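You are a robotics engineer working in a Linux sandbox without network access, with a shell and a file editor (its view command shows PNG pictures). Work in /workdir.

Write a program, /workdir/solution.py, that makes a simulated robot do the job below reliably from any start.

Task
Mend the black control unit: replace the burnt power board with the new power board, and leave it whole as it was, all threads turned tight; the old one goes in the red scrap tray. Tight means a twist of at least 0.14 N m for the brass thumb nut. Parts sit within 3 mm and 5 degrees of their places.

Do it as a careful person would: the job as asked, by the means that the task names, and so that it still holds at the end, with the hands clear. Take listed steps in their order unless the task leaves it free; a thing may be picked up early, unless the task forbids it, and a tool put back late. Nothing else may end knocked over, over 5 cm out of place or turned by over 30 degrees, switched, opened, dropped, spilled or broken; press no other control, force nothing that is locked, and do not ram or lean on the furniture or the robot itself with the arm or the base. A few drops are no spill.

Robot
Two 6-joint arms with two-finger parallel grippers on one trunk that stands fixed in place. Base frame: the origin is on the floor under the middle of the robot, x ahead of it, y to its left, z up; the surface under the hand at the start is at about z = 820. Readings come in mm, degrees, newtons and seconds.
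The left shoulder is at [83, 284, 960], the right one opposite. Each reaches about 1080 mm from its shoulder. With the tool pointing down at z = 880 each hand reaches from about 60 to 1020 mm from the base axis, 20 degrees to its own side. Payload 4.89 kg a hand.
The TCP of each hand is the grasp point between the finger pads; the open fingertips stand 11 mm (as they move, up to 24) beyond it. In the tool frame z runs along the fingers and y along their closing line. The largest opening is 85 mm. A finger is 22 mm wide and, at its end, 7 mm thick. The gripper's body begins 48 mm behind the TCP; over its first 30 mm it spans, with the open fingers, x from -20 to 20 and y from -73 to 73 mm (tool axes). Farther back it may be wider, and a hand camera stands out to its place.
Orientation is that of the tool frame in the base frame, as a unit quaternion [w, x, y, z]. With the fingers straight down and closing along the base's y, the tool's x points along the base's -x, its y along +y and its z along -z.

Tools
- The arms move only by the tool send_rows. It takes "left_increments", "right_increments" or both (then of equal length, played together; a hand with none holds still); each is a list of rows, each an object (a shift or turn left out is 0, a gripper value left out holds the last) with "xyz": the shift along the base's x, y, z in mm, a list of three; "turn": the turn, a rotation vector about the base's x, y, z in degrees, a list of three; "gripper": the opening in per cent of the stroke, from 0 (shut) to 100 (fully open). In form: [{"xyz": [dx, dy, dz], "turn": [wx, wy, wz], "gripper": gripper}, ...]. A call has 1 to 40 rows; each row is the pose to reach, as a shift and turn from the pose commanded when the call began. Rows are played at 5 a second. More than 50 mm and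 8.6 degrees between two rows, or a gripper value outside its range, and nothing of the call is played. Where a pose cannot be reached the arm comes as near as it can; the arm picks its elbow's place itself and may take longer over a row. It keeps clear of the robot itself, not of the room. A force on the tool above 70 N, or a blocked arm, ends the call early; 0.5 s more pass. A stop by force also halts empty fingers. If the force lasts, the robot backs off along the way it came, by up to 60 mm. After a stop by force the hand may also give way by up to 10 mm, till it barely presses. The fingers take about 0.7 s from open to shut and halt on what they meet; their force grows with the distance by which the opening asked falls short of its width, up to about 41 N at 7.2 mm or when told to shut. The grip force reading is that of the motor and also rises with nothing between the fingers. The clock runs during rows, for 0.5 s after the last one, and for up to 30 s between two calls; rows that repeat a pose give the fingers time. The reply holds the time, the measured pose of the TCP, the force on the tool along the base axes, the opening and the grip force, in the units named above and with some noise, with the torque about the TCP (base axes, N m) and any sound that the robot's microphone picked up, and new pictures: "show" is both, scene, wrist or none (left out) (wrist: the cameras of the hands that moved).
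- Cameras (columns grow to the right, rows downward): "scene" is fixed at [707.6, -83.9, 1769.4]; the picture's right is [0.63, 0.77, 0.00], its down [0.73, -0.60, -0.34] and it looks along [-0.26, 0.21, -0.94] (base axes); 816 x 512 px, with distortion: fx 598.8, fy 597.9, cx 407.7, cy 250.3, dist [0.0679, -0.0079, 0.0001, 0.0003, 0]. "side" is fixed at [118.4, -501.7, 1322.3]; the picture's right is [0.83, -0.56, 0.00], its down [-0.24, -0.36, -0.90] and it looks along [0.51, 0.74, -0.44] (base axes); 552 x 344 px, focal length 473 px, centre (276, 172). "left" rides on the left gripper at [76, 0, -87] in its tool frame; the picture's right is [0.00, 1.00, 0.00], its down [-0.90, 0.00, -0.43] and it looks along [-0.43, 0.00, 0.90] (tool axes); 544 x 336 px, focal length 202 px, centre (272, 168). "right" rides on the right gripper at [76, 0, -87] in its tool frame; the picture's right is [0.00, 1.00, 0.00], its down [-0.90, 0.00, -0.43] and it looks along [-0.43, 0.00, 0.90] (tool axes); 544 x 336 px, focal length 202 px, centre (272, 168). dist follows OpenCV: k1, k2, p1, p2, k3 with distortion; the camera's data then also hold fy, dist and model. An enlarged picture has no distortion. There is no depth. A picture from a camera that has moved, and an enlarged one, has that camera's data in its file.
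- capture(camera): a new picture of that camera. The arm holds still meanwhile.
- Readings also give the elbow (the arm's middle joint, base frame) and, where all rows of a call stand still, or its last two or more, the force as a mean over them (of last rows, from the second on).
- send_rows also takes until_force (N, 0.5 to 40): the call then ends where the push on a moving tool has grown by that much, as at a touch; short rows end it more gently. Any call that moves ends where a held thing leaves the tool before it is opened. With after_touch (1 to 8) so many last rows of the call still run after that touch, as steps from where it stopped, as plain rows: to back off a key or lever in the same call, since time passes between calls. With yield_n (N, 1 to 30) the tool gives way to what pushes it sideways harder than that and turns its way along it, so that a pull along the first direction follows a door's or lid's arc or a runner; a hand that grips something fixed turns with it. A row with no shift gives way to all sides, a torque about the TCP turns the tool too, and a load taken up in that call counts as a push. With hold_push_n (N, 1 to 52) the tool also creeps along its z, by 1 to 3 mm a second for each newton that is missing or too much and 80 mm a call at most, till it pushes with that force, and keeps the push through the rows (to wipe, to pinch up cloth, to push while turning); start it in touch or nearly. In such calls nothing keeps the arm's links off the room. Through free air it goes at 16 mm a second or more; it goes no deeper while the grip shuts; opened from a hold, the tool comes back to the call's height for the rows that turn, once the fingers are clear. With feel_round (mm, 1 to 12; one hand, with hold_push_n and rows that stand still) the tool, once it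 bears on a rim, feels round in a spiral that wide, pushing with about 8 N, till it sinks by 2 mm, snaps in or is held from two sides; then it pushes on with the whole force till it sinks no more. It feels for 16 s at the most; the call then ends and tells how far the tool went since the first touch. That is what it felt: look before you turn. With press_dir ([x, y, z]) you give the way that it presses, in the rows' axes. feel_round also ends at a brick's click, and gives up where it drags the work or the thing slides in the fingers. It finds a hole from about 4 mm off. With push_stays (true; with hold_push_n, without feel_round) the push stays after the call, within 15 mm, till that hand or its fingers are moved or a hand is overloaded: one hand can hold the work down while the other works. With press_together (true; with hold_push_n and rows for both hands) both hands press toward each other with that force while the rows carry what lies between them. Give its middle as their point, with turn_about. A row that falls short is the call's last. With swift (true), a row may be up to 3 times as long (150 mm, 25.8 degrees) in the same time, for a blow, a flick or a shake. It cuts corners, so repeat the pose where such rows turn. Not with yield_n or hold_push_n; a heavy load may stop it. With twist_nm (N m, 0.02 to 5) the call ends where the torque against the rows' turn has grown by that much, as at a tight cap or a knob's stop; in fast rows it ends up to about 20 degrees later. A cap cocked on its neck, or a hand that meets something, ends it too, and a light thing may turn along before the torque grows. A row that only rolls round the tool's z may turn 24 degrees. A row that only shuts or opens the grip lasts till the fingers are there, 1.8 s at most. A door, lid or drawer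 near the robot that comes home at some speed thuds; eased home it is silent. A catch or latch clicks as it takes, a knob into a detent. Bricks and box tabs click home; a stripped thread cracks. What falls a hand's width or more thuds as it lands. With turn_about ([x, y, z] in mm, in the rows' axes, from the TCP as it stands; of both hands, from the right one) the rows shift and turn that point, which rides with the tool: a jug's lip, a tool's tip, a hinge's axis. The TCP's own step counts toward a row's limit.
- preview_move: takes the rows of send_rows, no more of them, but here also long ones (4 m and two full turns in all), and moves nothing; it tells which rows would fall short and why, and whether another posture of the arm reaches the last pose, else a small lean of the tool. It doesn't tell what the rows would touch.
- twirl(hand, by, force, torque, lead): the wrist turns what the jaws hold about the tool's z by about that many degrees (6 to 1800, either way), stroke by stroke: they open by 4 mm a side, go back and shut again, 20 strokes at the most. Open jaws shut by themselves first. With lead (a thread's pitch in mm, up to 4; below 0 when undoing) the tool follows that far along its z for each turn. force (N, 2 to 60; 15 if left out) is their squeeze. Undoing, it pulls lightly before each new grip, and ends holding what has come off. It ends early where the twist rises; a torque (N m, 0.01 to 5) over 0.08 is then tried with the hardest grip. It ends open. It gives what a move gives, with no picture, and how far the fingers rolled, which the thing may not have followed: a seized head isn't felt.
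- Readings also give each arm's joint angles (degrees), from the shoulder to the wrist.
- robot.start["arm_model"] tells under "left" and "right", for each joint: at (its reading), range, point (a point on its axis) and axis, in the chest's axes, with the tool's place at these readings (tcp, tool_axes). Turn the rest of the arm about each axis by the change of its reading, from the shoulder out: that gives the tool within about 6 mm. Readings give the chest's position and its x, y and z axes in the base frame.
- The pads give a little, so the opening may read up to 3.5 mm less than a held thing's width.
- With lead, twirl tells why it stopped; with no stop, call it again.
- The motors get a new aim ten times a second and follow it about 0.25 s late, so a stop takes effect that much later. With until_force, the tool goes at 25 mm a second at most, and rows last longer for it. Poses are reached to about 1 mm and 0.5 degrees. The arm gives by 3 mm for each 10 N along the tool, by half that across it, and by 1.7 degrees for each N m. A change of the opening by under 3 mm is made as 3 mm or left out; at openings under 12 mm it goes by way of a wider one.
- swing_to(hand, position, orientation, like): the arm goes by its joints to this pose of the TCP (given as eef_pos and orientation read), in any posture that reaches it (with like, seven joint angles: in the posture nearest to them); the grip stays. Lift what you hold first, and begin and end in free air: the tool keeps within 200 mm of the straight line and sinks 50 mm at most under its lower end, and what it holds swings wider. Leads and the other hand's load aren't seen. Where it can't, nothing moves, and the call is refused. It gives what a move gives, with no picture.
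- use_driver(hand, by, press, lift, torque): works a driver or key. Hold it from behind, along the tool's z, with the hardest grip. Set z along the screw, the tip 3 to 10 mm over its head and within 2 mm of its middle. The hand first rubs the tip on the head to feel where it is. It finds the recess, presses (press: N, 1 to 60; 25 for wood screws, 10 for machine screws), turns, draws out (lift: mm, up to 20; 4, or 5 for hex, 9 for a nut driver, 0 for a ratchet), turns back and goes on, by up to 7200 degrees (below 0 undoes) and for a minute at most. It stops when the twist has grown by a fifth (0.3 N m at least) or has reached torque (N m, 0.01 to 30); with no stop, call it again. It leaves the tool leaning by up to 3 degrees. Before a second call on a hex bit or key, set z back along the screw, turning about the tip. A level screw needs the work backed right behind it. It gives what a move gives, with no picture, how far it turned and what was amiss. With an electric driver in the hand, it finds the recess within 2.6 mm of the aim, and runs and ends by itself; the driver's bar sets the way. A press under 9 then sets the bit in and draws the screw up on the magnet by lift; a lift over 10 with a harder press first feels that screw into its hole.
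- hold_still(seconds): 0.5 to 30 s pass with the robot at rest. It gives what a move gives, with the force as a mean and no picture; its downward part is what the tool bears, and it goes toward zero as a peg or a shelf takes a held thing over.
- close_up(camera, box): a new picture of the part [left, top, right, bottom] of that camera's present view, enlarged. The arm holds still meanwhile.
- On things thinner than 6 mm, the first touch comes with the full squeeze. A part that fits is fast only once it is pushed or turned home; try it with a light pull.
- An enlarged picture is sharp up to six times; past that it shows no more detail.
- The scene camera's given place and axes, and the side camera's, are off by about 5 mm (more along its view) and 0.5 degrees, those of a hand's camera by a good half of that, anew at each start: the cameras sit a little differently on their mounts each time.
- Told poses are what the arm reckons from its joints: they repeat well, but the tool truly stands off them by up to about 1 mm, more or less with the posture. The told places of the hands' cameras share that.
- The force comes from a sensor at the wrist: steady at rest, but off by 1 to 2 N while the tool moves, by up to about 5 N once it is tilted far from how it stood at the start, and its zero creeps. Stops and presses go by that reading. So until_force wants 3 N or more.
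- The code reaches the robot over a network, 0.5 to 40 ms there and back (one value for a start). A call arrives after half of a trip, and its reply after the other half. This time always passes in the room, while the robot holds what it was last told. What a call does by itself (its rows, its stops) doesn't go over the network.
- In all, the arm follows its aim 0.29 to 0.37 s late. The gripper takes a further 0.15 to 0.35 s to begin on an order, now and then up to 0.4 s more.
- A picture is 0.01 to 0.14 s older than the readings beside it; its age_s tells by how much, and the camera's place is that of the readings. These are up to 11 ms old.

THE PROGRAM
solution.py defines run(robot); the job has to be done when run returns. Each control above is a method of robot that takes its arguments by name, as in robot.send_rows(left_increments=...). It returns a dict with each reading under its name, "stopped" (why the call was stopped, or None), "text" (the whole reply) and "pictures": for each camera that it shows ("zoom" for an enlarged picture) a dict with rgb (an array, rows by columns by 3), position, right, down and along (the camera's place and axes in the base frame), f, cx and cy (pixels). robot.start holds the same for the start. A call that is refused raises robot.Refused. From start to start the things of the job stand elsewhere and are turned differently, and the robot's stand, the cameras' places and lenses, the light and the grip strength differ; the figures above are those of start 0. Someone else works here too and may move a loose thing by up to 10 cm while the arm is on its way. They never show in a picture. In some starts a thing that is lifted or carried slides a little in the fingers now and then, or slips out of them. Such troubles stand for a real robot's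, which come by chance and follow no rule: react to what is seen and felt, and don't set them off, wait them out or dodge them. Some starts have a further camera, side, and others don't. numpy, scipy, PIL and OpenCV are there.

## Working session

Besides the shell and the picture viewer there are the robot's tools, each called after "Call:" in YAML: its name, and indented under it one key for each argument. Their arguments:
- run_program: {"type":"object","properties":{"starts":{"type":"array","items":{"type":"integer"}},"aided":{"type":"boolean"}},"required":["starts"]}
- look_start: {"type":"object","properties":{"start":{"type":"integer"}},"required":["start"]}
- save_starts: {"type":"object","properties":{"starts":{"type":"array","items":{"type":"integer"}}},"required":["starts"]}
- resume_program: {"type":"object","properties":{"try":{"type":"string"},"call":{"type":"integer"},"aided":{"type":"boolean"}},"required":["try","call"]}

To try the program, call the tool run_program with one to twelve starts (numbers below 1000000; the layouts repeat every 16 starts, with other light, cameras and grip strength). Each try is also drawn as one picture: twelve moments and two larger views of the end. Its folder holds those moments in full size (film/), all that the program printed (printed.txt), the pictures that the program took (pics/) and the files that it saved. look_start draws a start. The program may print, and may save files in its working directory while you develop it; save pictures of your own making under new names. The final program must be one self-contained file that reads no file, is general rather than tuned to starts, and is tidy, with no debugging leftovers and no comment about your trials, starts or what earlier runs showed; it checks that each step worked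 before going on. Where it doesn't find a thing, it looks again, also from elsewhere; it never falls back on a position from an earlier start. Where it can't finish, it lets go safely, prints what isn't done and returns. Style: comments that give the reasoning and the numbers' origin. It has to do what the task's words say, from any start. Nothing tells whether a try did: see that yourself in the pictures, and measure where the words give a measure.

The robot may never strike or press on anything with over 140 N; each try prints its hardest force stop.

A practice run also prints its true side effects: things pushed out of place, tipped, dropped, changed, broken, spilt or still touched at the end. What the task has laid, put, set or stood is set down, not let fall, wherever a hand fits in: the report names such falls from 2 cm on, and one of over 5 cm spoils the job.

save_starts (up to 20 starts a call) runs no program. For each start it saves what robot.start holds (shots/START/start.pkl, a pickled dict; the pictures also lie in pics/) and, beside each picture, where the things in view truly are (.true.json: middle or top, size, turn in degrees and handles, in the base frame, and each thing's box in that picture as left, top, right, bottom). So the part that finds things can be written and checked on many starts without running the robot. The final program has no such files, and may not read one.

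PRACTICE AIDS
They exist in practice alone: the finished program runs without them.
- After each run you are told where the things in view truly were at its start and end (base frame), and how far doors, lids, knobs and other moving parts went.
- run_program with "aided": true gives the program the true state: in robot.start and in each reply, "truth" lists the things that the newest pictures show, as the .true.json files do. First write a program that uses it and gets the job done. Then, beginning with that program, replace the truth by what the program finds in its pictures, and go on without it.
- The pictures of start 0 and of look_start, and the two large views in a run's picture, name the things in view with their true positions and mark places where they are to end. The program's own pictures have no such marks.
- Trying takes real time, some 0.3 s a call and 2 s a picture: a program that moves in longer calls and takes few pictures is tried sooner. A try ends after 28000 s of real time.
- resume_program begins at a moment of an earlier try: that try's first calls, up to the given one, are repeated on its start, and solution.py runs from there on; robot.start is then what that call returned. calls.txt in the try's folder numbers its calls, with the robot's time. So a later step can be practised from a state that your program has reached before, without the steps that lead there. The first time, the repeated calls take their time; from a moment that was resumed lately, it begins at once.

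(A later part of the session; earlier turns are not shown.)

```bash
cd /workdir; cat dev/src/30_vision.py dev/src/35_lying.py
```

```text
# ----------------------------------------------------------------------------
# Seeing: colours find a part roughly, its edges then give its pose.
# ----------------------------------------------------------------------------

class View:
    """An undistorted picture and the pose of the camera that took it."""

    def __init__(self, picture, mount=np.eye(4)):
        self.rgb = np.asarray(picture['rgb'], np.float32)
        self.f = picture['f']
        self.centre = np.array([picture['cx'], picture['cy']]) - 0.5    # counted from a pixel's middle
        self.told = np.eye(4)
        axes = np.array([picture[key] for key in ('right', 'down', 'along')]).T
        self.told[:3, :3] = Rotation.from_matrix(axes).as_matrix()
        self.told[:3, 3] = picture['position']
        self.mount = mount      # how the camera really sits, against its told pose

    def project(self, points, mount=None):
        """Pixels of base-frame points, and the size of a pixel there in mm."""
        camera = self.told @ (self.mount if mount is None else mount)
        local = (np.asarray(points) - camera[:3, 3]) @ camera[:3, :3]
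        pixel = np.maximum(local[..., 2], 1.0) / self.f
        return self.centre + local[..., :2] / pixel[..., None], pixel

    def holds(self, uv, margin=1):
        size = np.array(self.rgb.shape[1::-1])
        return np.all((uv >= margin) & (uv <= size - 1 - margin), axis=-1)

    def sample(self, uv):
        uv = uv.astype(np.float32)
        return cv2.remap(self.rgb, uv[..., 0], uv[..., 1], cv2.INTER_LINEAR,
                         borderMode=cv2.BORDER_REPLICATE)

    def colours(self, grid):
        """For each colour, how well (0 to 1) the points of a grid show it.

        Colours are judged against the tan table top, which takes out exposure and colour cast.
        """
        def tones(rgb):
            r, g, b = np.moveaxis(np.log(cv2.GaussianBlur(rgb, (0, 0), 0.7) + 8), -1, 0)
            return np.array([(r + g + b) / 3, r - g, g - b])

        def ramp(value, zero, one):
            return np.clip((value - zero) / (one - zero), 0, 1)

        all_over = tones(self.rgb)
        tan = (all_over[0] > 4) & (abs(all_over[1] - 0.3) < 0.18) & (abs(all_over[2] - 0.35) < 0.22)
        table = np.median(all_over[:, tan], axis=1) if tan.mean() > 0.02 else [4.95, 0.22, 0.29]
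        uv = self.project(grid)[0]
        rgb = self.sample(uv)
        light, red, yellow = tones(rgb) - np.reshape(table, (3, 1, 1))
        # The table is redder than grey by 0.22 and yellower by 0.29.
        grey = ramp(np.hypot(red + 0.22, yellow + 0.29), 0.26, 0.16)
        maps = {
            'table': ramp(np.hypot(red, yellow), 0.19, 0.09) * ramp(abs(light + 0.2), 0.72, 0.52),
            'dark': grey * ramp(light, 0.15, -0.1),
            'white': grey * ramp(light, 0.0, 0.25),
            'green': ramp(red, -0.27, -0.4) * ramp(yellow, -0.3, -0.2),
            'blue': ramp(yellow, -0.42, -0.55) * ramp(red, -0.2, -0.3),
            'red': ramp(red, 0.2, 0.35) * ramp(yellow, 0.05, -0.05),
            'brass': ramp(yellow, 0.08, 0.22) * ramp(abs(red), 0.4, 0.25),
            'brass or glare': (yellow > 0.3) & (red > -0.35) | (rgb[..., :2].min(axis=-1) > 249),
        }
        return {name: (value * self.holds(uv)).astype(np.float32) for name, value in maps.items()}


def level_grid(middle, radius, z, cell):
    steps = np.arange(-radius, radius + 1, cell)
    x, y = np.meshgrid(middle[0] + steps, middle[1] + steps)
    return np.stack([x, y, np.full_like(x, z)], axis=-1)


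def seek(view, shape, middle, radius, z):
    """Likely poses, best first, of a part that lies level at height z: (score, pose) pairs."""
    cell = 1.5 if shape is NUT else 3.0
    grid = level_grid(middle, radius + shape.half[0], z + shape.face, cell)
    maps = view.colours(grid)
    around = level_grid((0, 0), cell * np.ceil(norm(shape.paint[0][2]) / cell), 0, cell)
    yaws = [0] if shape is NUT else range(0, 360, 8)
    scores = []
    for yaw in yaws:
        local = apply(flat(0, 0, 0, -yaw), around)[..., :2]
        owner = np.full(local.shape[:2], -1)
        for i, (_, _, half, at) in enumerate(shape.paint):
            owner[np.all(abs(local - at) <= half, axis=-1)] = i
        kernels = {}
        for i, (colour, weight, _, _) in enumerate(shape.paint):
            kernels[colour] = kernels.get(colour, 0) + weight * (owner == i) / np.sum(owner == i)
        scores.append(sum(cv2.filter2D(maps[colour], -1, kernel, borderType=cv2.BORDER_CONSTANT)
                          for colour, kernel in kernels.items()))
    best, turn = np.max(scores, axis=0), np.argmax(scores, axis=0)
    found = []
    while len(found) < 3 and best.max() > 0.3:
        at = np.unravel_index(best.argmax(), best.shape)
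        found.append((best[at], flat(*grid[at][:2], z, yaws[turn[at]])))
        best[norm(grid - grid[at], axis=-1) < 1.6 * shape.half[1]] = 0
    return found


def match_edges(view, edges, T, reach):
    """Seek each edge point of a part at T in the picture, up to reach mm across its edge.

    Returns the points (part frame), where they were found, the edges' normals in the
    picture, which points are in view and which were found.
    """
    top, foot, outward, cue = (edges[:, i:i + 3] for i in (0, 3, 6, 9))
    uv, pixel = view.project(apply(T, top))
    along = view.project(apply(T, top + np.cross(UP, outward)))[0] - uv
    along /= norm(along, axis=1, keepdims=True) + 1e-9
    across = along[:, ::-1] * (-1, 1)
    foot_uv = view.project(apply(T, foot))[0]
    use_foot = np.sum((foot_uv - uv) * across, axis=1, keepdims=True) > 0
    points, uv = np.where(use_foot, foot, top), np.where(use_foot, foot_uv, uv)
    shown = view.holds(uv, margin=4)

    span = max(reach / np.median(pixel), 2.0)
    step = max(0.5, span / 30)
    offsets = np.arange(-np.ceil(span / step) - 6, np.ceil(span / step) + 7) * step
    line = uv[:, None] + offsets[None, :, None] * across[:, None]
    colour = np.mean([view.sample(line + k * along[:, None]) for k in (-1.2, 0, 1.2)], axis=0)
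    # The 8 grey levels added keep the grain of black faces from counting as an edge.
    level = np.einsum('nkc,nc->nk', np.log(colour + 8), cue)
    fall = -5 * gaussian_filter1d(level, 2.0, axis=1, order=1)      # about the step's height
    peak = (fall >= np.roll(fall, 1, 1)) & (fall >= np.roll(fall, -1, 1)) & (abs(offsets) <= span)
    merit = peak * np.sqrt(np.maximum(fall, 0)) * np.exp(-0.35 * (offsets / span) ** 2)
    best = np.argmax(merit, axis=1)
    found = shown & ((fall * peak)[np.arange(len(edges)), best] > 0.15)
    # Logs pull an edge toward its dark side, so its place is taken from the plain colours.
    change = np.sum(gaussian_filter1d(colour, 1.0, axis=1, order=1) ** 2, axis=2)
    weight = (change + 1e-6) * (abs(np.arange(len(offsets)) - best[:, None]) <= 4)
    place = uv + (weight @ offsets / weight.sum(axis=1))[:, None] * across
    return points, place, across, shown, found


def edge_misfit(view, matched, T, mount=None):
    """How far, in pixels, each point that was found lies off its edge."""
    points, place, across, _, found = matched
    return found * np.sum((view.project(apply(T, points), mount)[0] - place) * across, axis=1)


def clear_edges(view, shape, T):
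    """The edges of a part, less those of its outline behind which its own wall shows."""
    if not shape.tall:
        return shape.edges
    place, outward = shape.edges[:, :3], shape.edges[:, 6:9]
    outline = np.any(abs(place[:, :2]) >= shape.half, axis=1)
    facing = np.sum((apply(inv(T), view.told[:3, 3]) - place) * outward, axis=1) > -3
    return shape.edges[~(outline & facing)]


def agreement(view, edges, T):
    """The share of a part's edge points that the picture bears out.

    It is the lesser of two shares, along and across the part, because a part
    that has shifted lengthwise still bears out its long sides.
    """
    matched = match_edges(view, edges, T, 1.0)
    shown, found = matched[3:]
    tolerance = max(1.5, 0.4 / view.project(T[:3, 3])[1])
    good = found & (abs(edge_misfit(view, matched, T)) < tolerance)
    weight = edges[:, 6:8] ** 2
    return np.min(good @ weight / np.maximum(shown @ weight, weight.sum(axis=0) / 2 + 1))


def fit(views, shape, guess, slack, reach, calibrate=False):
    """Move a part's pose until its edges lie on those in the pictures; returns pose and agreement.

    slack: how far the guess may be off along and about the part's axes (mm, degrees).
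    reach: how far from the guess edges are sought at first (mm).
    With calibrate, the mount of the views' camera is fitted too.
    """
    # The mount's slack is the stated error of a hand's camera.
    slack = np.array([*slack, *([3, 3, 3, 0.4, 0.4, 0.4] if calibrate else [])], float)
    edges = [clear_edges(view, shape, guess) for view in views]
    x = np.zeros(len(slack))

    def unpack(x):
        d = x * slack
        return guess @ pose(d[:3], d[3:6]), pose(d[6:9], d[9:]) if calibrate else None

    def misfit(x):
        T, mount = unpack(x)
        return np.concatenate([edge_misfit(v, m, T, mount) for v, m in zip(views, matches)])

    for reach in np.r_[np.geomspace(reach, 1.0, 4), 1.0]:
        T = unpack(x)[0]
        matches = [match_edges(v, e, T, reach) for v, e in zip(views, edges)]
        # Ever narrower weights let go of points that fell on fingers, shadows or other things.
        widest = max(1.0, 0.5 * reach / views[0].project(T[:3, 3])[1])
        for width in np.geomspace(widest, max(0.7, widest / 4), 4):
            weight = 1 / (1 + (misfit(x) / width) ** 2) / width
            x = least_squares(lambda x: np.r_[misfit(x) * weight, x], x, method='lm', max_nfev=40).x
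        if calibrate:
            for view in views:
                view.mount = unpack(x)[1]
    T = unpack(x)[0]
    return T, np.mean([agreement(v, e, T) for v, e in zip(views, edges)])


def fit_outline(views, guess):
    """The pose of a nut that may have tipped over, from the brass blobs near a guess, or None.

    Blob and nut are compared by how far they extend in 36 directions of each picture.
    """
    middle = apply(guess, (0, 0, NUT_MIDDLE))
    grid = level_grid(middle, 40, middle[2], 0.4)
    directions = np.array([heading(angle)[:2] for angle in range(0, 360, 10)]).T
    extents = []
    for view in views:
        blobs = label(binary_closing(view.colours(grid)['brass or glare'], iterations=5))[0]
        weights = np.bincount(blobs.ravel(), np.exp(-norm(grid - middle, axis=-1) / 10).ravel())[1:]
        if not weights.size:
            return None
        extents.append((view.project(grid[blobs == weights.argmax() + 1])[0] @ directions).max(axis=0))

    def misfit(x):
        rims = apply(flat(*x[:4]) @ tipped(x[4]), NUT_RIMS)
        shown = [view.project(rims) for view in views]
        return np.concatenate([((uv @ directions).max(axis=0) - extent) * pixel.mean()
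                               for (uv, pixel), extent in zip(shown, extents)])

    # It rests on its collar, on collar and body at 53 degrees, or on its side. On its head,
    # it has the same outline from above as upright.
    level, angle = support(guess)
    starts = [(yaw_of(level), angle), (0, 180 * (angle > 135)), *itertools.product(range(0, 360, 45), (53, 90))]
    fits = [least_squares(lambda x: np.r_[misfit(x), (x[2] - level[2, 3]) / 8, (x[3:] - start) / (100, 20)],
                          [*level[:3, 3], *start], x_scale=(1, 1, 1, 5, 5),
                          loss='cauchy', f_scale=0.5, max_nfev=25) for start in starts]
    fits[0].cost *= 0.6     # one picture may leave it open which way the nut leans
    x = min(fits, key=lambda found: found.cost).x
    if np.percentile(abs(misfit(x)), 70) > 0.7 or abs(x[2] - level[2, 3]) > 20:
        return None
    x[3:] = x[3] + 180 * (wrap(x[4]) < 0), abs(wrap(x[4]))
    if abs(x[4] - 90) > 90 - TUMBLED:       # it stands on one of its ends
        end = 180 * round(x[4] / 180)
        x[2:] = x[2] + apply(tipped(x[4]) - tipped(end), UP * NUT_MIDDLE)[2], yaw_of(level), end
    if len(views) == 1:     # one picture tells its distance badly, so it keeps its height
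        way = x[:3] + UP * NUT_MIDDLE - views[0].told[:3, 3]
        x[:3] += way * (level[2, 3] - x[2]) / way[2]
    return flat(*x[:4]) @ tipped(x[4])


def bare_table(view, grid):
    """Which points of a grid on the table, with their neighbours, show bare table top."""
    # Seen coarsely or at a flat angle, a small thing such as a fuse would be missed.
    way = view.told[:3, 3] - grid
    sharp = view.project(grid)[1] * norm(way, axis=-1) / np.maximum(way[..., 2], 1) < 3.5
    return binary_erosion(sharp & (view.colours(grid)['table'] > 0.6))


def islands(bare, largest):
    """The patches of fewer than that many points that lie amid bare table."""
    patches = label(~bare)[0]
    return ~bare & (np.bincount(patches.ravel())[patches] < largest)


# ----------------------------------------------------------------------------
# Seeing how a fallen board lies: it may lean on something, stand on an edge or be
# upside down. Its pose is the one at which its faces cover most of their own colours.
# ----------------------------------------------------------------------------

# What a square millimetre of each colour counts for: most for the small marks, and less
# for metal, which mirrors and so looks either dark or white.
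WORTH = {'green': 1, 'blue': 1, 'brass': 3, 'white': 3, 'dark': 0.7, 'metal': 0.7, 'mixed': 0}


def skin(body, step):
    """Points about a step apart on a body's outside: places, weighted normals and colours' numbers.

    A thin face counts as 5 mm wide, for a board on its edge may show nothing else.
    """
    rows = []
    for block, axis, side in itertools.product(body, range(3), (-1, 1)):
        counts = np.ceil(2 * block.half / step)
        ticks = [[side] if i == axis else (2 * np.arange(n) + 1) / n - 1 for i, n in enumerate(counts)]
        places = apply(block.at, list(itertools.product(*ticks)) * block.half)
        normal = side * np.eye(3)[axis]
        weight = WORTH[block.colour] * np.prod(np.delete(np.maximum(2 * block.half / counts, 5), axis))
        rows += [(place, weight * normal, list(WORTH).index(block.colour))
                 for place in places[clearance(places + 0.1 * normal, body) > 0]]
    return [np.array(column) for column in zip(*rows)]


class Evidence:
    """What one picture says for (1) or against (-1) each colour of a sought part.

    Colours that the known blocks account for say nothing, and neither do dark
    and white where the table is not bare; is_bare tells that of points on it.
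    """

    def __init__(self, view, blocks, is_bare):
        self.view, self.camera = view, view.told @ view.mount
        eye = self.camera[:3, 3]
        v, u = np.indices(view.rgb.shape[:2])
        rays = np.dstack([(np.dstack([u, v]) - view.centre) / view.f, np.ones_like(u)]) @ self.camera[:3, :3].T
        self.depth = (TABLE - eye[2]) / np.minimum(rays[..., 2], -0.01)
        self.pixel = np.median(self.depth) / view.f
        ground = eye + rays * self.depth[..., None]
        maps, known = view.colours(ground), dict.fromkeys(('dark', 'white'), ~is_bare(ground))
        for block in blocks:
            sides = np.array([-block.half, block.half]) - apply(inv(block.at), eye)
            depths = sides[:, None, None] / (rays @ block.at[:3, :3])
            entry = depths.min(axis=0).max(axis=-1)
            hit = entry < depths.max(axis=0).min(axis=-1)
            self.depth[hit] = np.minimum(self.depth, entry)[hit]
            for colour in [block.colour] if block.colour in maps else ['dark', 'white']:
                known[colour] = known.get(colour, False) | hit
        for colour, where in known.items():     # the fall may have pushed a thing by a few mm
            maps[colour] = np.minimum(maps[colour], 1 - 0.5 * self.spread(np.float32(where), 4))
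        maps.update(metal=np.maximum(maps['dark'], maps['white']), mixed=0 * maps['dark'])
        self.sharp = self.maps = np.array([2 * maps[colour] - 1 for colour in WORTH])

    def spread(self, image, by):
        return cv2.dilate(image, np.ones((2 * round(by / self.pixel) + 1,) * 2))

    def soften(self, blur):
        """Let a pose that is off by about so many mm still find its colours."""
        sigma = max(blur / self.pixel / 1.5, 0.5)
        self.maps = np.array([cv2.GaussianBlur(self.spread(image, blur / 2), (0, 0), sigma)
                              for image in self.sharp])
        self.maps[:, [0, -1]] = self.maps[:, :, [0, -1]] = 0    # nothing is known beyond the picture

    def says(self, poses, places, colours):
        """What it says of each place of a part at each of the poses."""
        local = np.float32(inv(self.camera) @ poses)[:, :3] @ np.float32(np.c_[places, np.ones(len(places))].T)
        u, v = (np.clip(local[:, i] / local[:, 2] * self.view.f + self.view.centre[i] + 0.5,
                        0, self.depth.shape[1 - i] - 1).astype(int) for i in (0, 1))
        return self.maps[colours, v, u] * (local[:, 2] < self.depth[v, u] + 4)

    def score(self, poses, places, normals, colours):
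        """The area, as seen from 230 mm, that speaks for each pose, less that against it."""
        eye = (inv(poses) @ self.camera[:, 3])[:, :3]
        facing = np.maximum(eye @ normals.T - np.sum(places * normals, axis=1), 0)
        return np.sum(self.says(poses, places, colours) * facing, axis=1) * 230 ** 2 / norm(eye, axis=1) ** 3


def stack(turns, pivots, targets):
    """Poses that turn by the rotations and bring each pivot to its target."""
    poses = np.tile(np.eye(4), (len(turns), 1, 1))
    poses[:, :3, :3], poses[:, :3, 3] = turns.as_matrix(), targets - turns.apply(pivots)
    return poses


def fit_body(views, body, place, blocks, is_bare):
    """The pose of a body within 170 mm of a place, among known blocks, and its score.

    Random poses that put a colour where most views show it are bred, ever fewer and finer.
    """
    random = np.random.default_rng()
    evidence = [Evidence(view, blocks, is_bare) for view in views]
    outline = np.concatenate([apply(block.at, block.half * list(itertools.product((-1, 0, 1), (-1, 0, 1), (-1, 1))))
                              for block in body])

    def score(poses):
        # It rests on something, and is inside nothing.
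        points = outline @ poses[:, :3, :3].transpose(0, 2, 1) + poses[:, None, :3, 3]
        room = np.minimum(clearance(points, blocks), points[..., 2] - TABLE).min(axis=1)
        return (np.mean([one.score(poses, places, normals, colours) for one in evidence], axis=0)
                - 25 * np.maximum(abs(room) - 1 - blur / 2, 0))

    space = np.r_[place[:2], TABLE] + random.uniform((-170, -170, 0), (170, 170, 75), (400000, 3))
    places, _, colours = skin(body, 14)
    for one in evidence:
        one.soften(3)
    poses = []
    for colour in set(colours):
        votes = sum(one.says(np.eye(4)[None], space, colour)[0] > 0.2 for one in evidence) ** 6 + 1e-9
        targets = random.choice(space, 12000, p=votes / votes.sum())
        poses.extend(stack(Rotation.random(12000, random), random.choice(places[colours == colour], 12000), targets))
    poses = np.array(poses)
    for step, blur, parents, children, rounds in ((14, 5, 300, 10, 6), (10, 3, 60, 20, 8),
                                                  (7, 1.5, 12, 40, 10), (4, 0.6, 3, 60, 12)):
        places, normals, colours = skin(body, step)
        for one in evidence:
            one.soften(blur)
        scores = np.concatenate([score(some) for some in np.array_split(poses, len(poses) // 3000 + 1)])
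        poses = poses[np.argsort(-scores)[:parents]]
        for _ in range(rounds):
            sizes = blur * 2 ** random.uniform(-1.5, 1.5, (parents * children, 1))
            sizes[::children] = 0       # the parent stays in the race
            turns, shifts = random.normal(0, [[[1.5]], [[0.6]]], (2, len(sizes), 3)) * sizes
            pivots = random.choice(outline, len(sizes))
            poses = np.repeat(poses, children, axis=0) @ stack(Rotation.from_rotvec(turns, degrees=True),
                                                               pivots, pivots + shifts)
            scores = score(poses).reshape(parents, children)
            poses = poses.reshape(parents, children, 4, 4)[range(parents), scores.argmax(axis=1)]
    return poses[scores.max(axis=1).argmax()], scores.max()
```

```bash
cd /workdir; cat dev/src/40_arm.py dev/src/50_eyes.py
```

```text
# ----------------------------------------------------------------------------
# Moving.
# ----------------------------------------------------------------------------

TABLE = 820.0                       # the stated height of the table
TRANSIT = 112.0                     # TCP over it at which a held part clears the unit's nuts by 15 mm
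DOWN = pose(turn=(0, 180, 0))       # fingers straight down, the camera toward -x
OPEN = 85.0                         # largest opening
FINGERTIP = 24.0                    # how far nearly shut fingers reach beyond the TCP
REACH = 885.0                       # of an upright hand from its arm's base, by the links below
WRIST_TURN = 166.0                  # the wrist's last joint ends at 175 degrees either way


class Setback(Exception):
    """A step has not worked; the message says why."""


class Arm:
    """One arm with its hand and camera. Poses are those of the tool."""

    def __init__(self, robot, name, readings):
        self.robot, self.name, self.readings = robot, name, readings
        self.side = 1 if name == 'right' else -1
        self.base = np.add(robot.start['chest position'], robot.start['arm_model'][name]['point'][0])
        # High in front of its own shoulder, an arm is out of the other's way and of the cameras'.
        self.home = self.upright(self.base + (340, 0, 210))
        self.aim = self.tool        # the commanded pose, from which rows count
        self.lens = inv(self.tool) @ View(robot.start['pictures'][name]).told
        self.mount = np.eye(4)
        self.calibrated = False
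        self.zero = 0.0             # the upward force that the open hand read last
        self.emptied = None         # where the fingers were when something last left them

    def read(self, key):
        return np.array(self.readings[f'{self.name}_{key}'], float)

    @property
    def tool(self):
        w, x, y, z = self.read('orientation')
        return pose(self.read('eef_pos'), Rotation.from_quat([x, y, z, w]).as_rotvec(degrees=True))

    def bearing(self, point):
        """Direction of the plane that the arm bends in, which passes 134 mm outside its wrist."""
        x, y = point[:2] - self.base[:2]
        return np.degrees(np.arctan2(y, x) - self.side * np.arcsin(134 / max(np.hypot(x, y), 135)))

    def split(self, T):
        """A pose as x, y, z, lean about x and y, and the wrist's turn from its middle."""
        axis = np.cross(-UP, T[:3, 2])
        lean = axis / (norm(axis) + 1e-12) * (180 - tilt_of(T))
        yaw = yaw_of(pose(turn=-lean) @ T @ DOWN)
        return np.r_[T[:3, 3], lean[:2], wrap(yaw - self.bearing(T[:3, 3]))]

    def join(self, values):
        point, lean, turn = values[:3], values[3:5], values[5]
        return pose(point, (*lean, 0)) @ flat(0, 0, 0, turn + self.bearing(point)) @ DOWN

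    def upright(self, point, turn=0.0):
        return self.join(np.r_[point, 0, 0, turn])

    def links(self, T):
        """The ends of the links from the upper arm's middle to the palm, or None if T is out of reach.

        The lengths are those of arm_model; 8 mm of the full stretch are kept in hand. The upper
        arm runs 138 mm inside the forearm; each wrist joint's housing stands out behind it.
        """
        along = T[:3, 2]
        third = T[:3, 3] - 242 * along
        inward = heading(self.bearing(third) + 90 * self.side)
        link = self.side * np.cross(along, inward)
        link /= norm(link)
        second = third - 100 * link
        first = second - 134 * inward
        line = first - self.base
        length = norm(line)
        if not 200 < length < 425 + 392 - 8 or abs(self.split(T)[5]) > WRIST_TURN + 2:
            return None
        part = (length ** 2 + 425 ** 2 - 392 ** 2) / (2 * length)
        over = self.side * np.cross(line, inward) * np.sqrt(425 ** 2 - part ** 2)
        elbow = self.base + (line * part + over) / length
        return np.array([((self.base + elbow) / 2 + 138 * inward, elbow + 138 * inward), (elbow, first),
                         (first - 20 * inward, second), (second - 20 * link, third),
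                         (third - 20 * along, T[:3, 3] - 90 * along)])

    def reaches(self, *poses):
        return all(self.links(T) is not None for T in poses)

    def balls(self, T, opening):
        """Links, fingers, camera and the box behind the hand as balls: x, y, z, radius.

        The links' radii take in the distance at which the robot stops one arm short of the other.
        Even when the fingers are shut, their knuckles stand out by over 60 mm.
        """
        links = np.c_[self.links(T), np.tile([97, 45, 45, 45, 43], (2, 1)).T[..., None]]
        finger = [(4 + opening / 2, 8, 12), (10 + opening / 2, -15, 15), (12 + opening / 2, -45, 21),
                  (34 + opening / 4, -45, 12), (50 + opening / 12, -68, 12)]
        hand = [(0, side * y, z, radius) for side in (-1, 1) for y, z, radius in finger]
        hand = np.array(hand + [(76, 0, -97, 32), (-35, 0, -115, 30)], float)
        hand[:, :3] = apply(T, hand[:, :3])
        return np.r_[np.linspace(links[:, 0], links[:, 1], 12).reshape(-1, 4), hand]

    def path(self, start, end, step=45.0, roll=22.0):
        """Poses on the straight way to end that keep the wrist within its range."""
        a, b = self.split(start), self.split(end)
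        spin = b[5] + self.bearing(b[:3]) - a[5] - self.bearing(a[:3])
        count = max(1, norm(b[:3] - a[:3]) / step, abs(spin) / roll + norm(b[3:5] - a[3:5]) / 8)
        return [self.join(values) for values in np.linspace(a, b, int(np.ceil(count)) + 1)[1:]]

    def play(self, steps, **options):
        """Send poses, each with an opening in mm or None, as one call; returns its reply.

        Only a call with options may end early without that being a setback.
        """
        rows = []
        for T, opening in steps:
            rows.append({'xyz': (T - self.aim)[:3, 3].tolist(),
                         'turn': turn_of(T @ inv(self.aim)).tolist()})
            if opening is not None:
                rows[-1]['gripper'] = 100 * opening / OPEN
        reply = self.robot.send_rows(**{f'{self.name}_increments': rows}, **options)
        self.readings.update(reply)
        self.aim = self.tool if reply['stopped'] or 'hold_push_n' in options else steps[-1][0]
        if 'held thing' in (reply['stopped'] or ''):
            self.emptied = self.tool
        elif reply['stopped'] and not options:
            raise Setback(f'the {self.name} arm was stopped ({reply["stopped"]})')
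        return reply

    def move(self, T, opening=None, step=45.0):
        """A move through free air; the last pose is repeated so that the arm has come to rest."""
        for _ in range(3):
            # swift only lets the wrist roll at its usual speed while the hand travels.
            steps = [(P, opening) for P in self.path(self.aim, T, step) + [T]]
            reply = self.play(steps[:40], swift=True)
            distance, angle = apart(self.tool, T)
            if reply['stopped'] and 'held thing' not in reply['stopped']:
                break
            if distance < 2.5 and angle < 1.5:
                return
            self.aim = self.tool
        raise Setback(f'the {self.name} arm did not get where it was sent ({reply["stopped"]})')

    def settle(self, T):
        """Aim anew until the tool stands within 0.4 mm and degrees of the upright line through T.

        About half of a miss is lasting; the rest comes by chance with each move.
        """
        for _ in range(6):
            if norm((self.tool - T)[:2, 3]) < 0.4 and apart(self.tool, T)[1] < 0.4:
                break
            self.aim = self.join((self.split(self.aim) + self.split(self.tool)) / 2)
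            self.move(T)

    def feel(self, T, gently, force=4.0):
        """Move to T until something is touched, the last gently mm at 10 mm/s; tells if so.

        A stop takes a third of a second, in which the push grows by 3 N for each mm.
        """
        share = min(1.0, gently / (apart(self.aim, T)[0] + 1e-9))
        near = self.join(share * self.split(self.aim) + (1 - share) * self.split(T))
        poses = self.path(self.aim, near, 5, 8) + self.path(near, T, 2, 8)
        return bool(self.play([(P, None) for P in poses + [T]], until_force=force)['stopped'])

    def set_fingers(self, opening):
        self.play([(self.aim, opening), (self.aim, None)])


def hover(T):
    """The pose over T at which a hand may travel."""
    return lifted(T, max(0.0, TABLE + TRANSIT - T[2, 3]))


def is_low(arm):
    return arm.aim[2, 3] < TABLE + TRANSIT - 3


def gap(a, b):
    """The free space between two sets of balls."""
    return np.min(norm(a[:, None, :3] - b[:, :3], axis=-1) - a[:, None, 3] - b[:, 3])


# ----------------------------------------------------------------------------
# Keeping track of the things on the bench.
# ----------------------------------------------------------------------------

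CELL = 3.0              # of the chart of bare table
LEVEL_SLACK = (5, 5, 0.2, 0.05, 0.05, 5)    # a part that lies flat on a known support
ROUGH_SLACK = (5, 5, 4, 0.5, 0.5, 5)        # the same, with the stated errors of a camera's pose
FREE_SLACK = (5, 5, 6, 5, 5, 5)             # one that may lie on anything
HELD_SLACK = (2, 1.5, 4, 1, 3, 1)           # the pads let a part slide and tip only in their plane


@dataclass(eq=False)
class Thing:
    name: str
    shape: Shape
    seat: np.ndarray = None     # its place in the case
    mounted: bool = False       # whether it sits there
    at: np.ndarray = None       # its pose where it last rested
    berth: np.ndarray = None    # a place on the table that is kept free for it


class Bench:
    """The robot, the things of the job and the ways to find them."""

    def __init__(self, robot):
        self.robot = robot
        readings = dict(robot.start)
        self.arms = {name: Arm(robot, name, readings) for name in ('right', 'left')}
        self.hand, self.helper = self.arms.values()     # the one that works, the one that holds
        self.fixed_cameras = [name for name in ('scene', 'side') if name in robot.start['pictures']]
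        self.case = Thing('control unit', UNIT)
        self.tray = Thing('scrap tray', TRAY)
        self.new = Thing('new power board', POWER, POWER_SEAT)
        self.burnt = Thing('burnt power board', BURNT, POWER_SEAT, True)
        self.logic = Thing('logic board', LOGIC, LOGIC_SEAT, True)
        self.lid = Thing('lid', LID, LID_SEAT, True)
        self.nuts = [Thing(f'{which} thumb nut', NUT, seat, True)
                     for which, seat in zip(('first', 'second'), NUT_SEATS)]
        self.things = [self.case, self.tray, self.new, self.burnt, self.logic, self.lid, *self.nuts]
        self.grid = level_grid((700, -120), 630, TABLE, CELL)
        self.bare = np.zeros(self.grid.shape[:2], bool)     # table with at most those things on it
        self.specks = np.zeros_like(self.bare)              # where small things of other jobs may lie

    def note(self, thing, T):
        """Record a thing's pose; the parts in the case go with it."""
        thing.at = T
        for part in self.things:
            if thing is self.case and part.mounted:
                part.at = T @ part.seat

    def rise(self, arm):
        if is_low(arm):
            arm.move(hover(arm.aim), step=25)

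    def rest(self, arm):
        if apart(arm.aim, arm.home)[0] > 10:
            self.rise(arm)
            arm.move(arm.home)

    def travel(self, arm, T, opening=None, step=45.0):
        """Bring a hand over T, above all things, with the other arm out of the way."""
        self.rest(self.helper if arm is self.hand else self.hand)
        self.rise(arm)
        arm.move(hover(T), opening, step)

    def view(self, camera, shape=None, T=None):
        """A new picture of all that a camera sees, or of a part at T: None if that is out of view."""
        frame = View(self.robot.start['pictures'][camera])
        if camera in self.arms:
            arm = self.arms[camera]
            frame.told, frame.mount = arm.tool @ arm.lens, arm.mount
        size = np.array(frame.rgb.shape[1::-1])
        low, high = np.zeros(2), size
        if shape:
            x, y = np.add(shape.half, 12)
            corners = list(itertools.product((-x, x), (-y, y), (shape.face, shape.height)))
            uv = frame.project(apply(T, corners))[0]
            middle = (uv.min(axis=0) + uv.max(axis=0)) / 2
            if not frame.holds(middle):
                return None
            half = np.maximum(uv.max(axis=0) - middle, size / 12)    # sharp up to six times
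            low, high = np.maximum(middle - half, 0), np.minimum(middle + half, size)
        reply = self.robot.close_up(camera=camera, box=[int(edge) for edge in (*low, *high)])
        return View(reply['pictures']['zoom'], frame.mount)

    def is_twin(self, view, thing, T):
        """Whether what a picture shows at T is the other nut, or the other power board."""
        for pair in (self.nuts, (self.new, self.burnt)):
            poses = [T] + [other.at for other in pair if other is not thing and other.at is not None]
            if thing in pair and len(poses) > 1:
                uv, pixel = view.project([apply(P, UP * thing.shape.face) for P in poses])
                return norm(uv[1] - uv[0]) * pixel[0] < 1.5 * thing.shape.half[1]
        return False

    def confirm(self, camera, thing, guess=None, sure=0.5):
        """Look closely for a thing at a guess, or where it was; if it is there, note its pose.

        Fingers and tall parts may hide up to half of its edges. The case and the tray stand flat;
        a part that does not fit well as it was guessed may lie aslant, and a nut any way up.
        """
        guess = thing.at if guess is None else guess
        view = self.view(camera, thing.shape, guess)
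        if view is None:
            return False
        level = LEVEL_SLACK if camera in self.arms and self.arms[camera].calibrated else ROUGH_SLACK
        tries = [(level, sure)] if thing.shape.tall else [(level, sure + 0.1), (FREE_SLACK, sure)]
        if thing.shape is NUT:
            tries = tries[:1] if tilt_of(guess) < TUMBLED else []
        for slack, least in tries:
            T, score = fit([view], thing.shape, guess, slack, 6)
            if slack is FREE_SLACK and score < 0.7 and tilt_of(inv(guess) @ T) > 4:     # it may slant yet more
                T, score = max((T, score), fit([view], thing.shape, T, slack, 6), key=lambda found: found[1])
            if thing.shape in (POWER, BURNT):
                other, other_score = fit([view], thing.shape, T @ HALF_TURN, slack, 3)
                if other_score > score + 0.05:
                    T, score = other, other_score
            if score > least:
                self.note(thing, slid(guess, T) if slack is level else T)
                return True
        T = fit_outline([view], guess) if thing.shape is NUT else None
        if T is None or self.is_twin(view, thing, T):
            return False
        self.note(thing, T)
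        return True

    def sight(self, camera, thing, radius):
        """Seek a thing in a camera's whole view, within radius of where it was."""
        view = self.view(camera)
        middle, heights = (700, 0), [TABLE]
        if thing.at is not None:
            middle = thing.at[:2, 3]
            if not thing.shape.tall:    # a fallen part may lie on another, in the case or on top of it
                heights += [TABLE + 25, TABLE + 50]
        guesses = sum((seek(view, thing.shape, middle, radius, z) for z in heights), [])
        guesses.sort(key=lambda guess: -guess[0])
        for guess in [T for _, T in guesses if not self.is_twin(view, thing, T)][:4]:
            # Only the lid's label tells from afar which way round a thing lies;
            # the others are taken to have turned by less than a quarter.
            if thing.at is not None and thing.shape not in (LID, UNIT, NUT) and apart(guess, thing.at)[1] > 90:
                guess = guess @ HALF_TURN
            if self.confirm(camera, thing, guess):
                return True
        return False

    def lookout(self, place, turn, height=210, arms=None):
        """An arm and its pose high over a place, or as near to that as one reaches."""
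        point = np.r_[place[:2], TABLE + height]
        for back, arm in itertools.product(range(0, 900, 10), arms or self.arms.values()):
            way = (arm.base + (400, 0, 0) - point) * (1, 1, 0)
            T = arm.upright(point + back * way / norm(way), turn)
            if arm.reaches(T):
                return arm, T
        raise Setback('no camera gets over the place')

    def overlook(self, thing):
        """A lookout on a thing; where the hand stops short, its camera is turned to the far side."""
        arm, T = self.lookout(thing.at[:, 3], 0, 160)
        if norm((T - thing.at)[:2, 3]) > 25:
            return self.lookout(thing.at[:, 3], 160)
        return arm, T

    def circle(self, place, turns, height):
        """Bring a hand's camera to one side of a place after another; yields the camera."""
        for turn in turns:
            arm, T = self.lookout(place, turn, height)
            self.travel(arm, T, OPEN)
            yield arm.name

    def search(self, thing):
        """Seek a thing with every camera and from several places."""
        places = [(550, -200), (800, -150), (750, 100), (450, 50)]
        if thing.at is not None:
            places.insert(0, thing.at[:2, 3])
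        for place in places:
            if any(self.sight(camera, thing, 500) for camera in self.fixed_cameras):
                return
            if any(self.sight(camera, thing, 400) for camera in self.circle(place, (0, 110, -110), 210)):
                return
            for arm in self.arms.values():
                self.rest(arm)
        raise Setback(f'the {thing.name} is nowhere to be seen')

    def find(self, thing, vantage=None):
        """Make sure of a thing's pose from close by; vantage gives the arm and its pose for that.

        Things may have been moved or have fallen, so this ends only when the thing is seen
        where the hand was sent for it, if need be from another side than the hidden one.
        """
        for _ in range(5):
            arm, T = vantage() if vantage else self.overlook(thing)
            self.travel(arm, T, OPEN)
            expected = thing.at
            seen = self.confirm(arm.name, thing) or self.sight(arm.name, thing, 130)
            if not seen and not any(self.confirm(camera, thing)
                                    for camera in self.circle(expected[:, 3], (-120, 0, 120), 150)):
                self.search(thing)
                continue
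            distance, angle = apart(expected, thing.at)
            if thing.shape is NUT:      # its turn about its axis does not show, and its lean only roughly
                angle = tilt_of(inv(expected) @ thing.at) / 2
            if distance < 12 and angle < 12:
                if not seen:
                    self.travel(arm, T, OPEN)
                return
        raise Setback(f'the {thing.name} cannot be seen clearly')

    def locate(self, thing):
        """Find a part that has fallen. Its height follows from lines of sight from several sides."""
        self.find(thing)
        across, ends, views = [], [], []
        for camera in self.circle(thing.at[:, 3], (0, 120, -120, -60, 60, 165), 150):
            if self.confirm(camera, thing):
                views.append(self.view(camera, thing.shape, thing.at))
                top = apply(thing.at, UP * thing.shape.face)
                way = top - views[-1].told[:3, 3]
                across.append(np.eye(3) - np.outer(way, way) / (way @ way))
                ends.append(across[-1] @ top)
                self.bare |= bare_table(self.view(camera), self.grid) & ~self.specks
            if len(views) == 3:
                break
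        T = pose(np.linalg.solve(sum(across), sum(ends)) - top) @ thing.at if len(views) > 1 else None
        if T is not None and thing.shape is NUT:
            T = fit_outline(views, T)
        if T is None:
            raise Setback(f'it is not clear how the {thing.name} lies')
        if thing.shape is NUT and tilt_of(T) < TUMBLED and T[2, 3] < TABLE - 2:
            T = flat(*T[:2, 3], TABLE) @ tipped(180)    # on its head, its body is 4 mm lower than upright
        elif tilt_of(T) * thing.shape.half[0] < np.degrees(1.2):    # so small a slant is within the fit's error
            T = flat(*T[:2, 3], TABLE if T[2, 3] < TABLE + 3 else T[2, 3], yaw_of(T))
        self.note(thing, T)

    def survey(self):
        """Find the things of the job and chart the bare table round the unit."""
        self.rest(self.helper)
        for thing in (self.case, self.new, self.tray):
            self.search(thing)
            self.bare |= self.footprint(thing, 10)
        self.find(self.case)
        self.chart()

    def chart(self):
        """Table is bare where any view shows it so, for the others may be hidden there.

        But the cameras' errors shift a thing such as a fuse by its own width from view
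        to view, so whatever is smaller than 40 mm square counts wherever it was seen.
        """
        views = []
        # The second place is on the working hand's side, where it reaches most of the table.
        for aside, turn in ((0, -120), (0, 0), (0, 120), (-200, 120), (-200, 0), (-200, -120)):
            self.travel(*self.lookout(self.case.at[:2, 3] + (0, aside), turn, arms=[self.hand]), OPEN)
            views.append(self.view(self.hand.name))
        for view in (*views, self.view('scene')):
            bare = bare_table(view, self.grid)
            self.bare |= bare
            self.specks |= islands(bare, (40 / CELL) ** 2)
        self.bare = self.bare & ~self.specks | self.footprint(self.case, 10)    # 10 mm take in its shadow

    def calibrate(self):
        """Find how the working hand's camera really sits.

        Only its true mount makes the unit stand at one place from all sides and heights.
        """
        hand, case = self.hand, self.case
        self.find(case, lambda: self.lookout(case.at[:, 3], -120, arms=[hand]))
        views = []
        for height, turn in ((210, -120), (210, 0), (210, 120), (TRANSIT, 120), (TRANSIT, 0), (TRANSIT, -120)):
            self.travel(*self.lookout(case.at[:, 3], turn, height, [hand]))
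            views.append(self.view(hand.name, UNIT, case.at))
        views = [view for view in views if view]
        T, score = fit(views, UNIT, case.at, LEVEL_SLACK, 8, calibrate=True)
        if score < 0.6:
            raise Setback('the hand camera could not be calibrated')
        hand.mount, hand.calibrated = views[0].mount, True
        self.note(case, slid(case.at, T))

    def footprint(self, thing, margin=0, T=None):
        """The points of the chart that a thing covers."""
        local = apply(inv(levelled(thing.at if T is None else T)), self.grid)[..., :2]
        return np.all(abs(local) < np.add(thing.shape.half, thing.shape.margin) + margin, axis=-1)

    def at_points(self, chart, points):
        cells = np.rint((points[..., 1::-1] - self.grid[0, 0, 1::-1]) / CELL).astype(int)
        return chart[tuple(np.moveaxis(np.clip(cells, 0, len(chart) - 1), -1, 0))]

    def spots(self, thing, arms, reach=REACH, cost=0.0):
        """Poses on bare table for a thing that the arms reach, place by place from the unit outward."""
        free = self.bare.copy()
        for other in self.things:
            T = other.berth if other.mounted else other.at
            if other is not thing and T is not None:
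                free &= ~self.footprint(other, T=T)
        x, y = np.add(thing.shape.half, thing.shape.margin)
        room = distance_transform_edt(free, CELL)
        if thing.shape is NUT:      # off its own end of the unit, so that its way does not cross the lid
            cost = cost + norm(self.grid - apply(self.case.at, 2 * thing.seat[:3, 3]), axis=-1)
        else:                       # a place well away from edges and clutter is worth a longer way
            cost = cost + norm(self.grid - self.case.at[:3, 3], axis=-1) - 1.5 * np.minimum(room, 90)
        for arm in arms:
            cost[norm(self.grid[..., :2] - arm.base[:2], axis=-1) > reach] = np.inf
        probes = [(*xy, 0) for xy in itertools.product(np.linspace(-x, x, 13), np.linspace(-y, y, 8))]
        # The wider margin keeps a neighbour's edge from being taken for the thing's own.
        for margin in (20, 10, 5):
            left = np.where(room > y + margin, cost, np.inf)
            while np.isfinite(left.min()):
                point = self.grid[np.unravel_index(left.argmin(), left.shape)]
                left[norm(self.grid - point, axis=-1) < 14] = np.inf
                poses = [flat(*point, yaw) for yaw in range(0, 360, 15)]
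                clear = self.at_points(room, np.array([apply(T, probes) for T in poses])).min(axis=1) > margin
                if clear.any():
                    yield list(itertools.compress(poses, clear))
```

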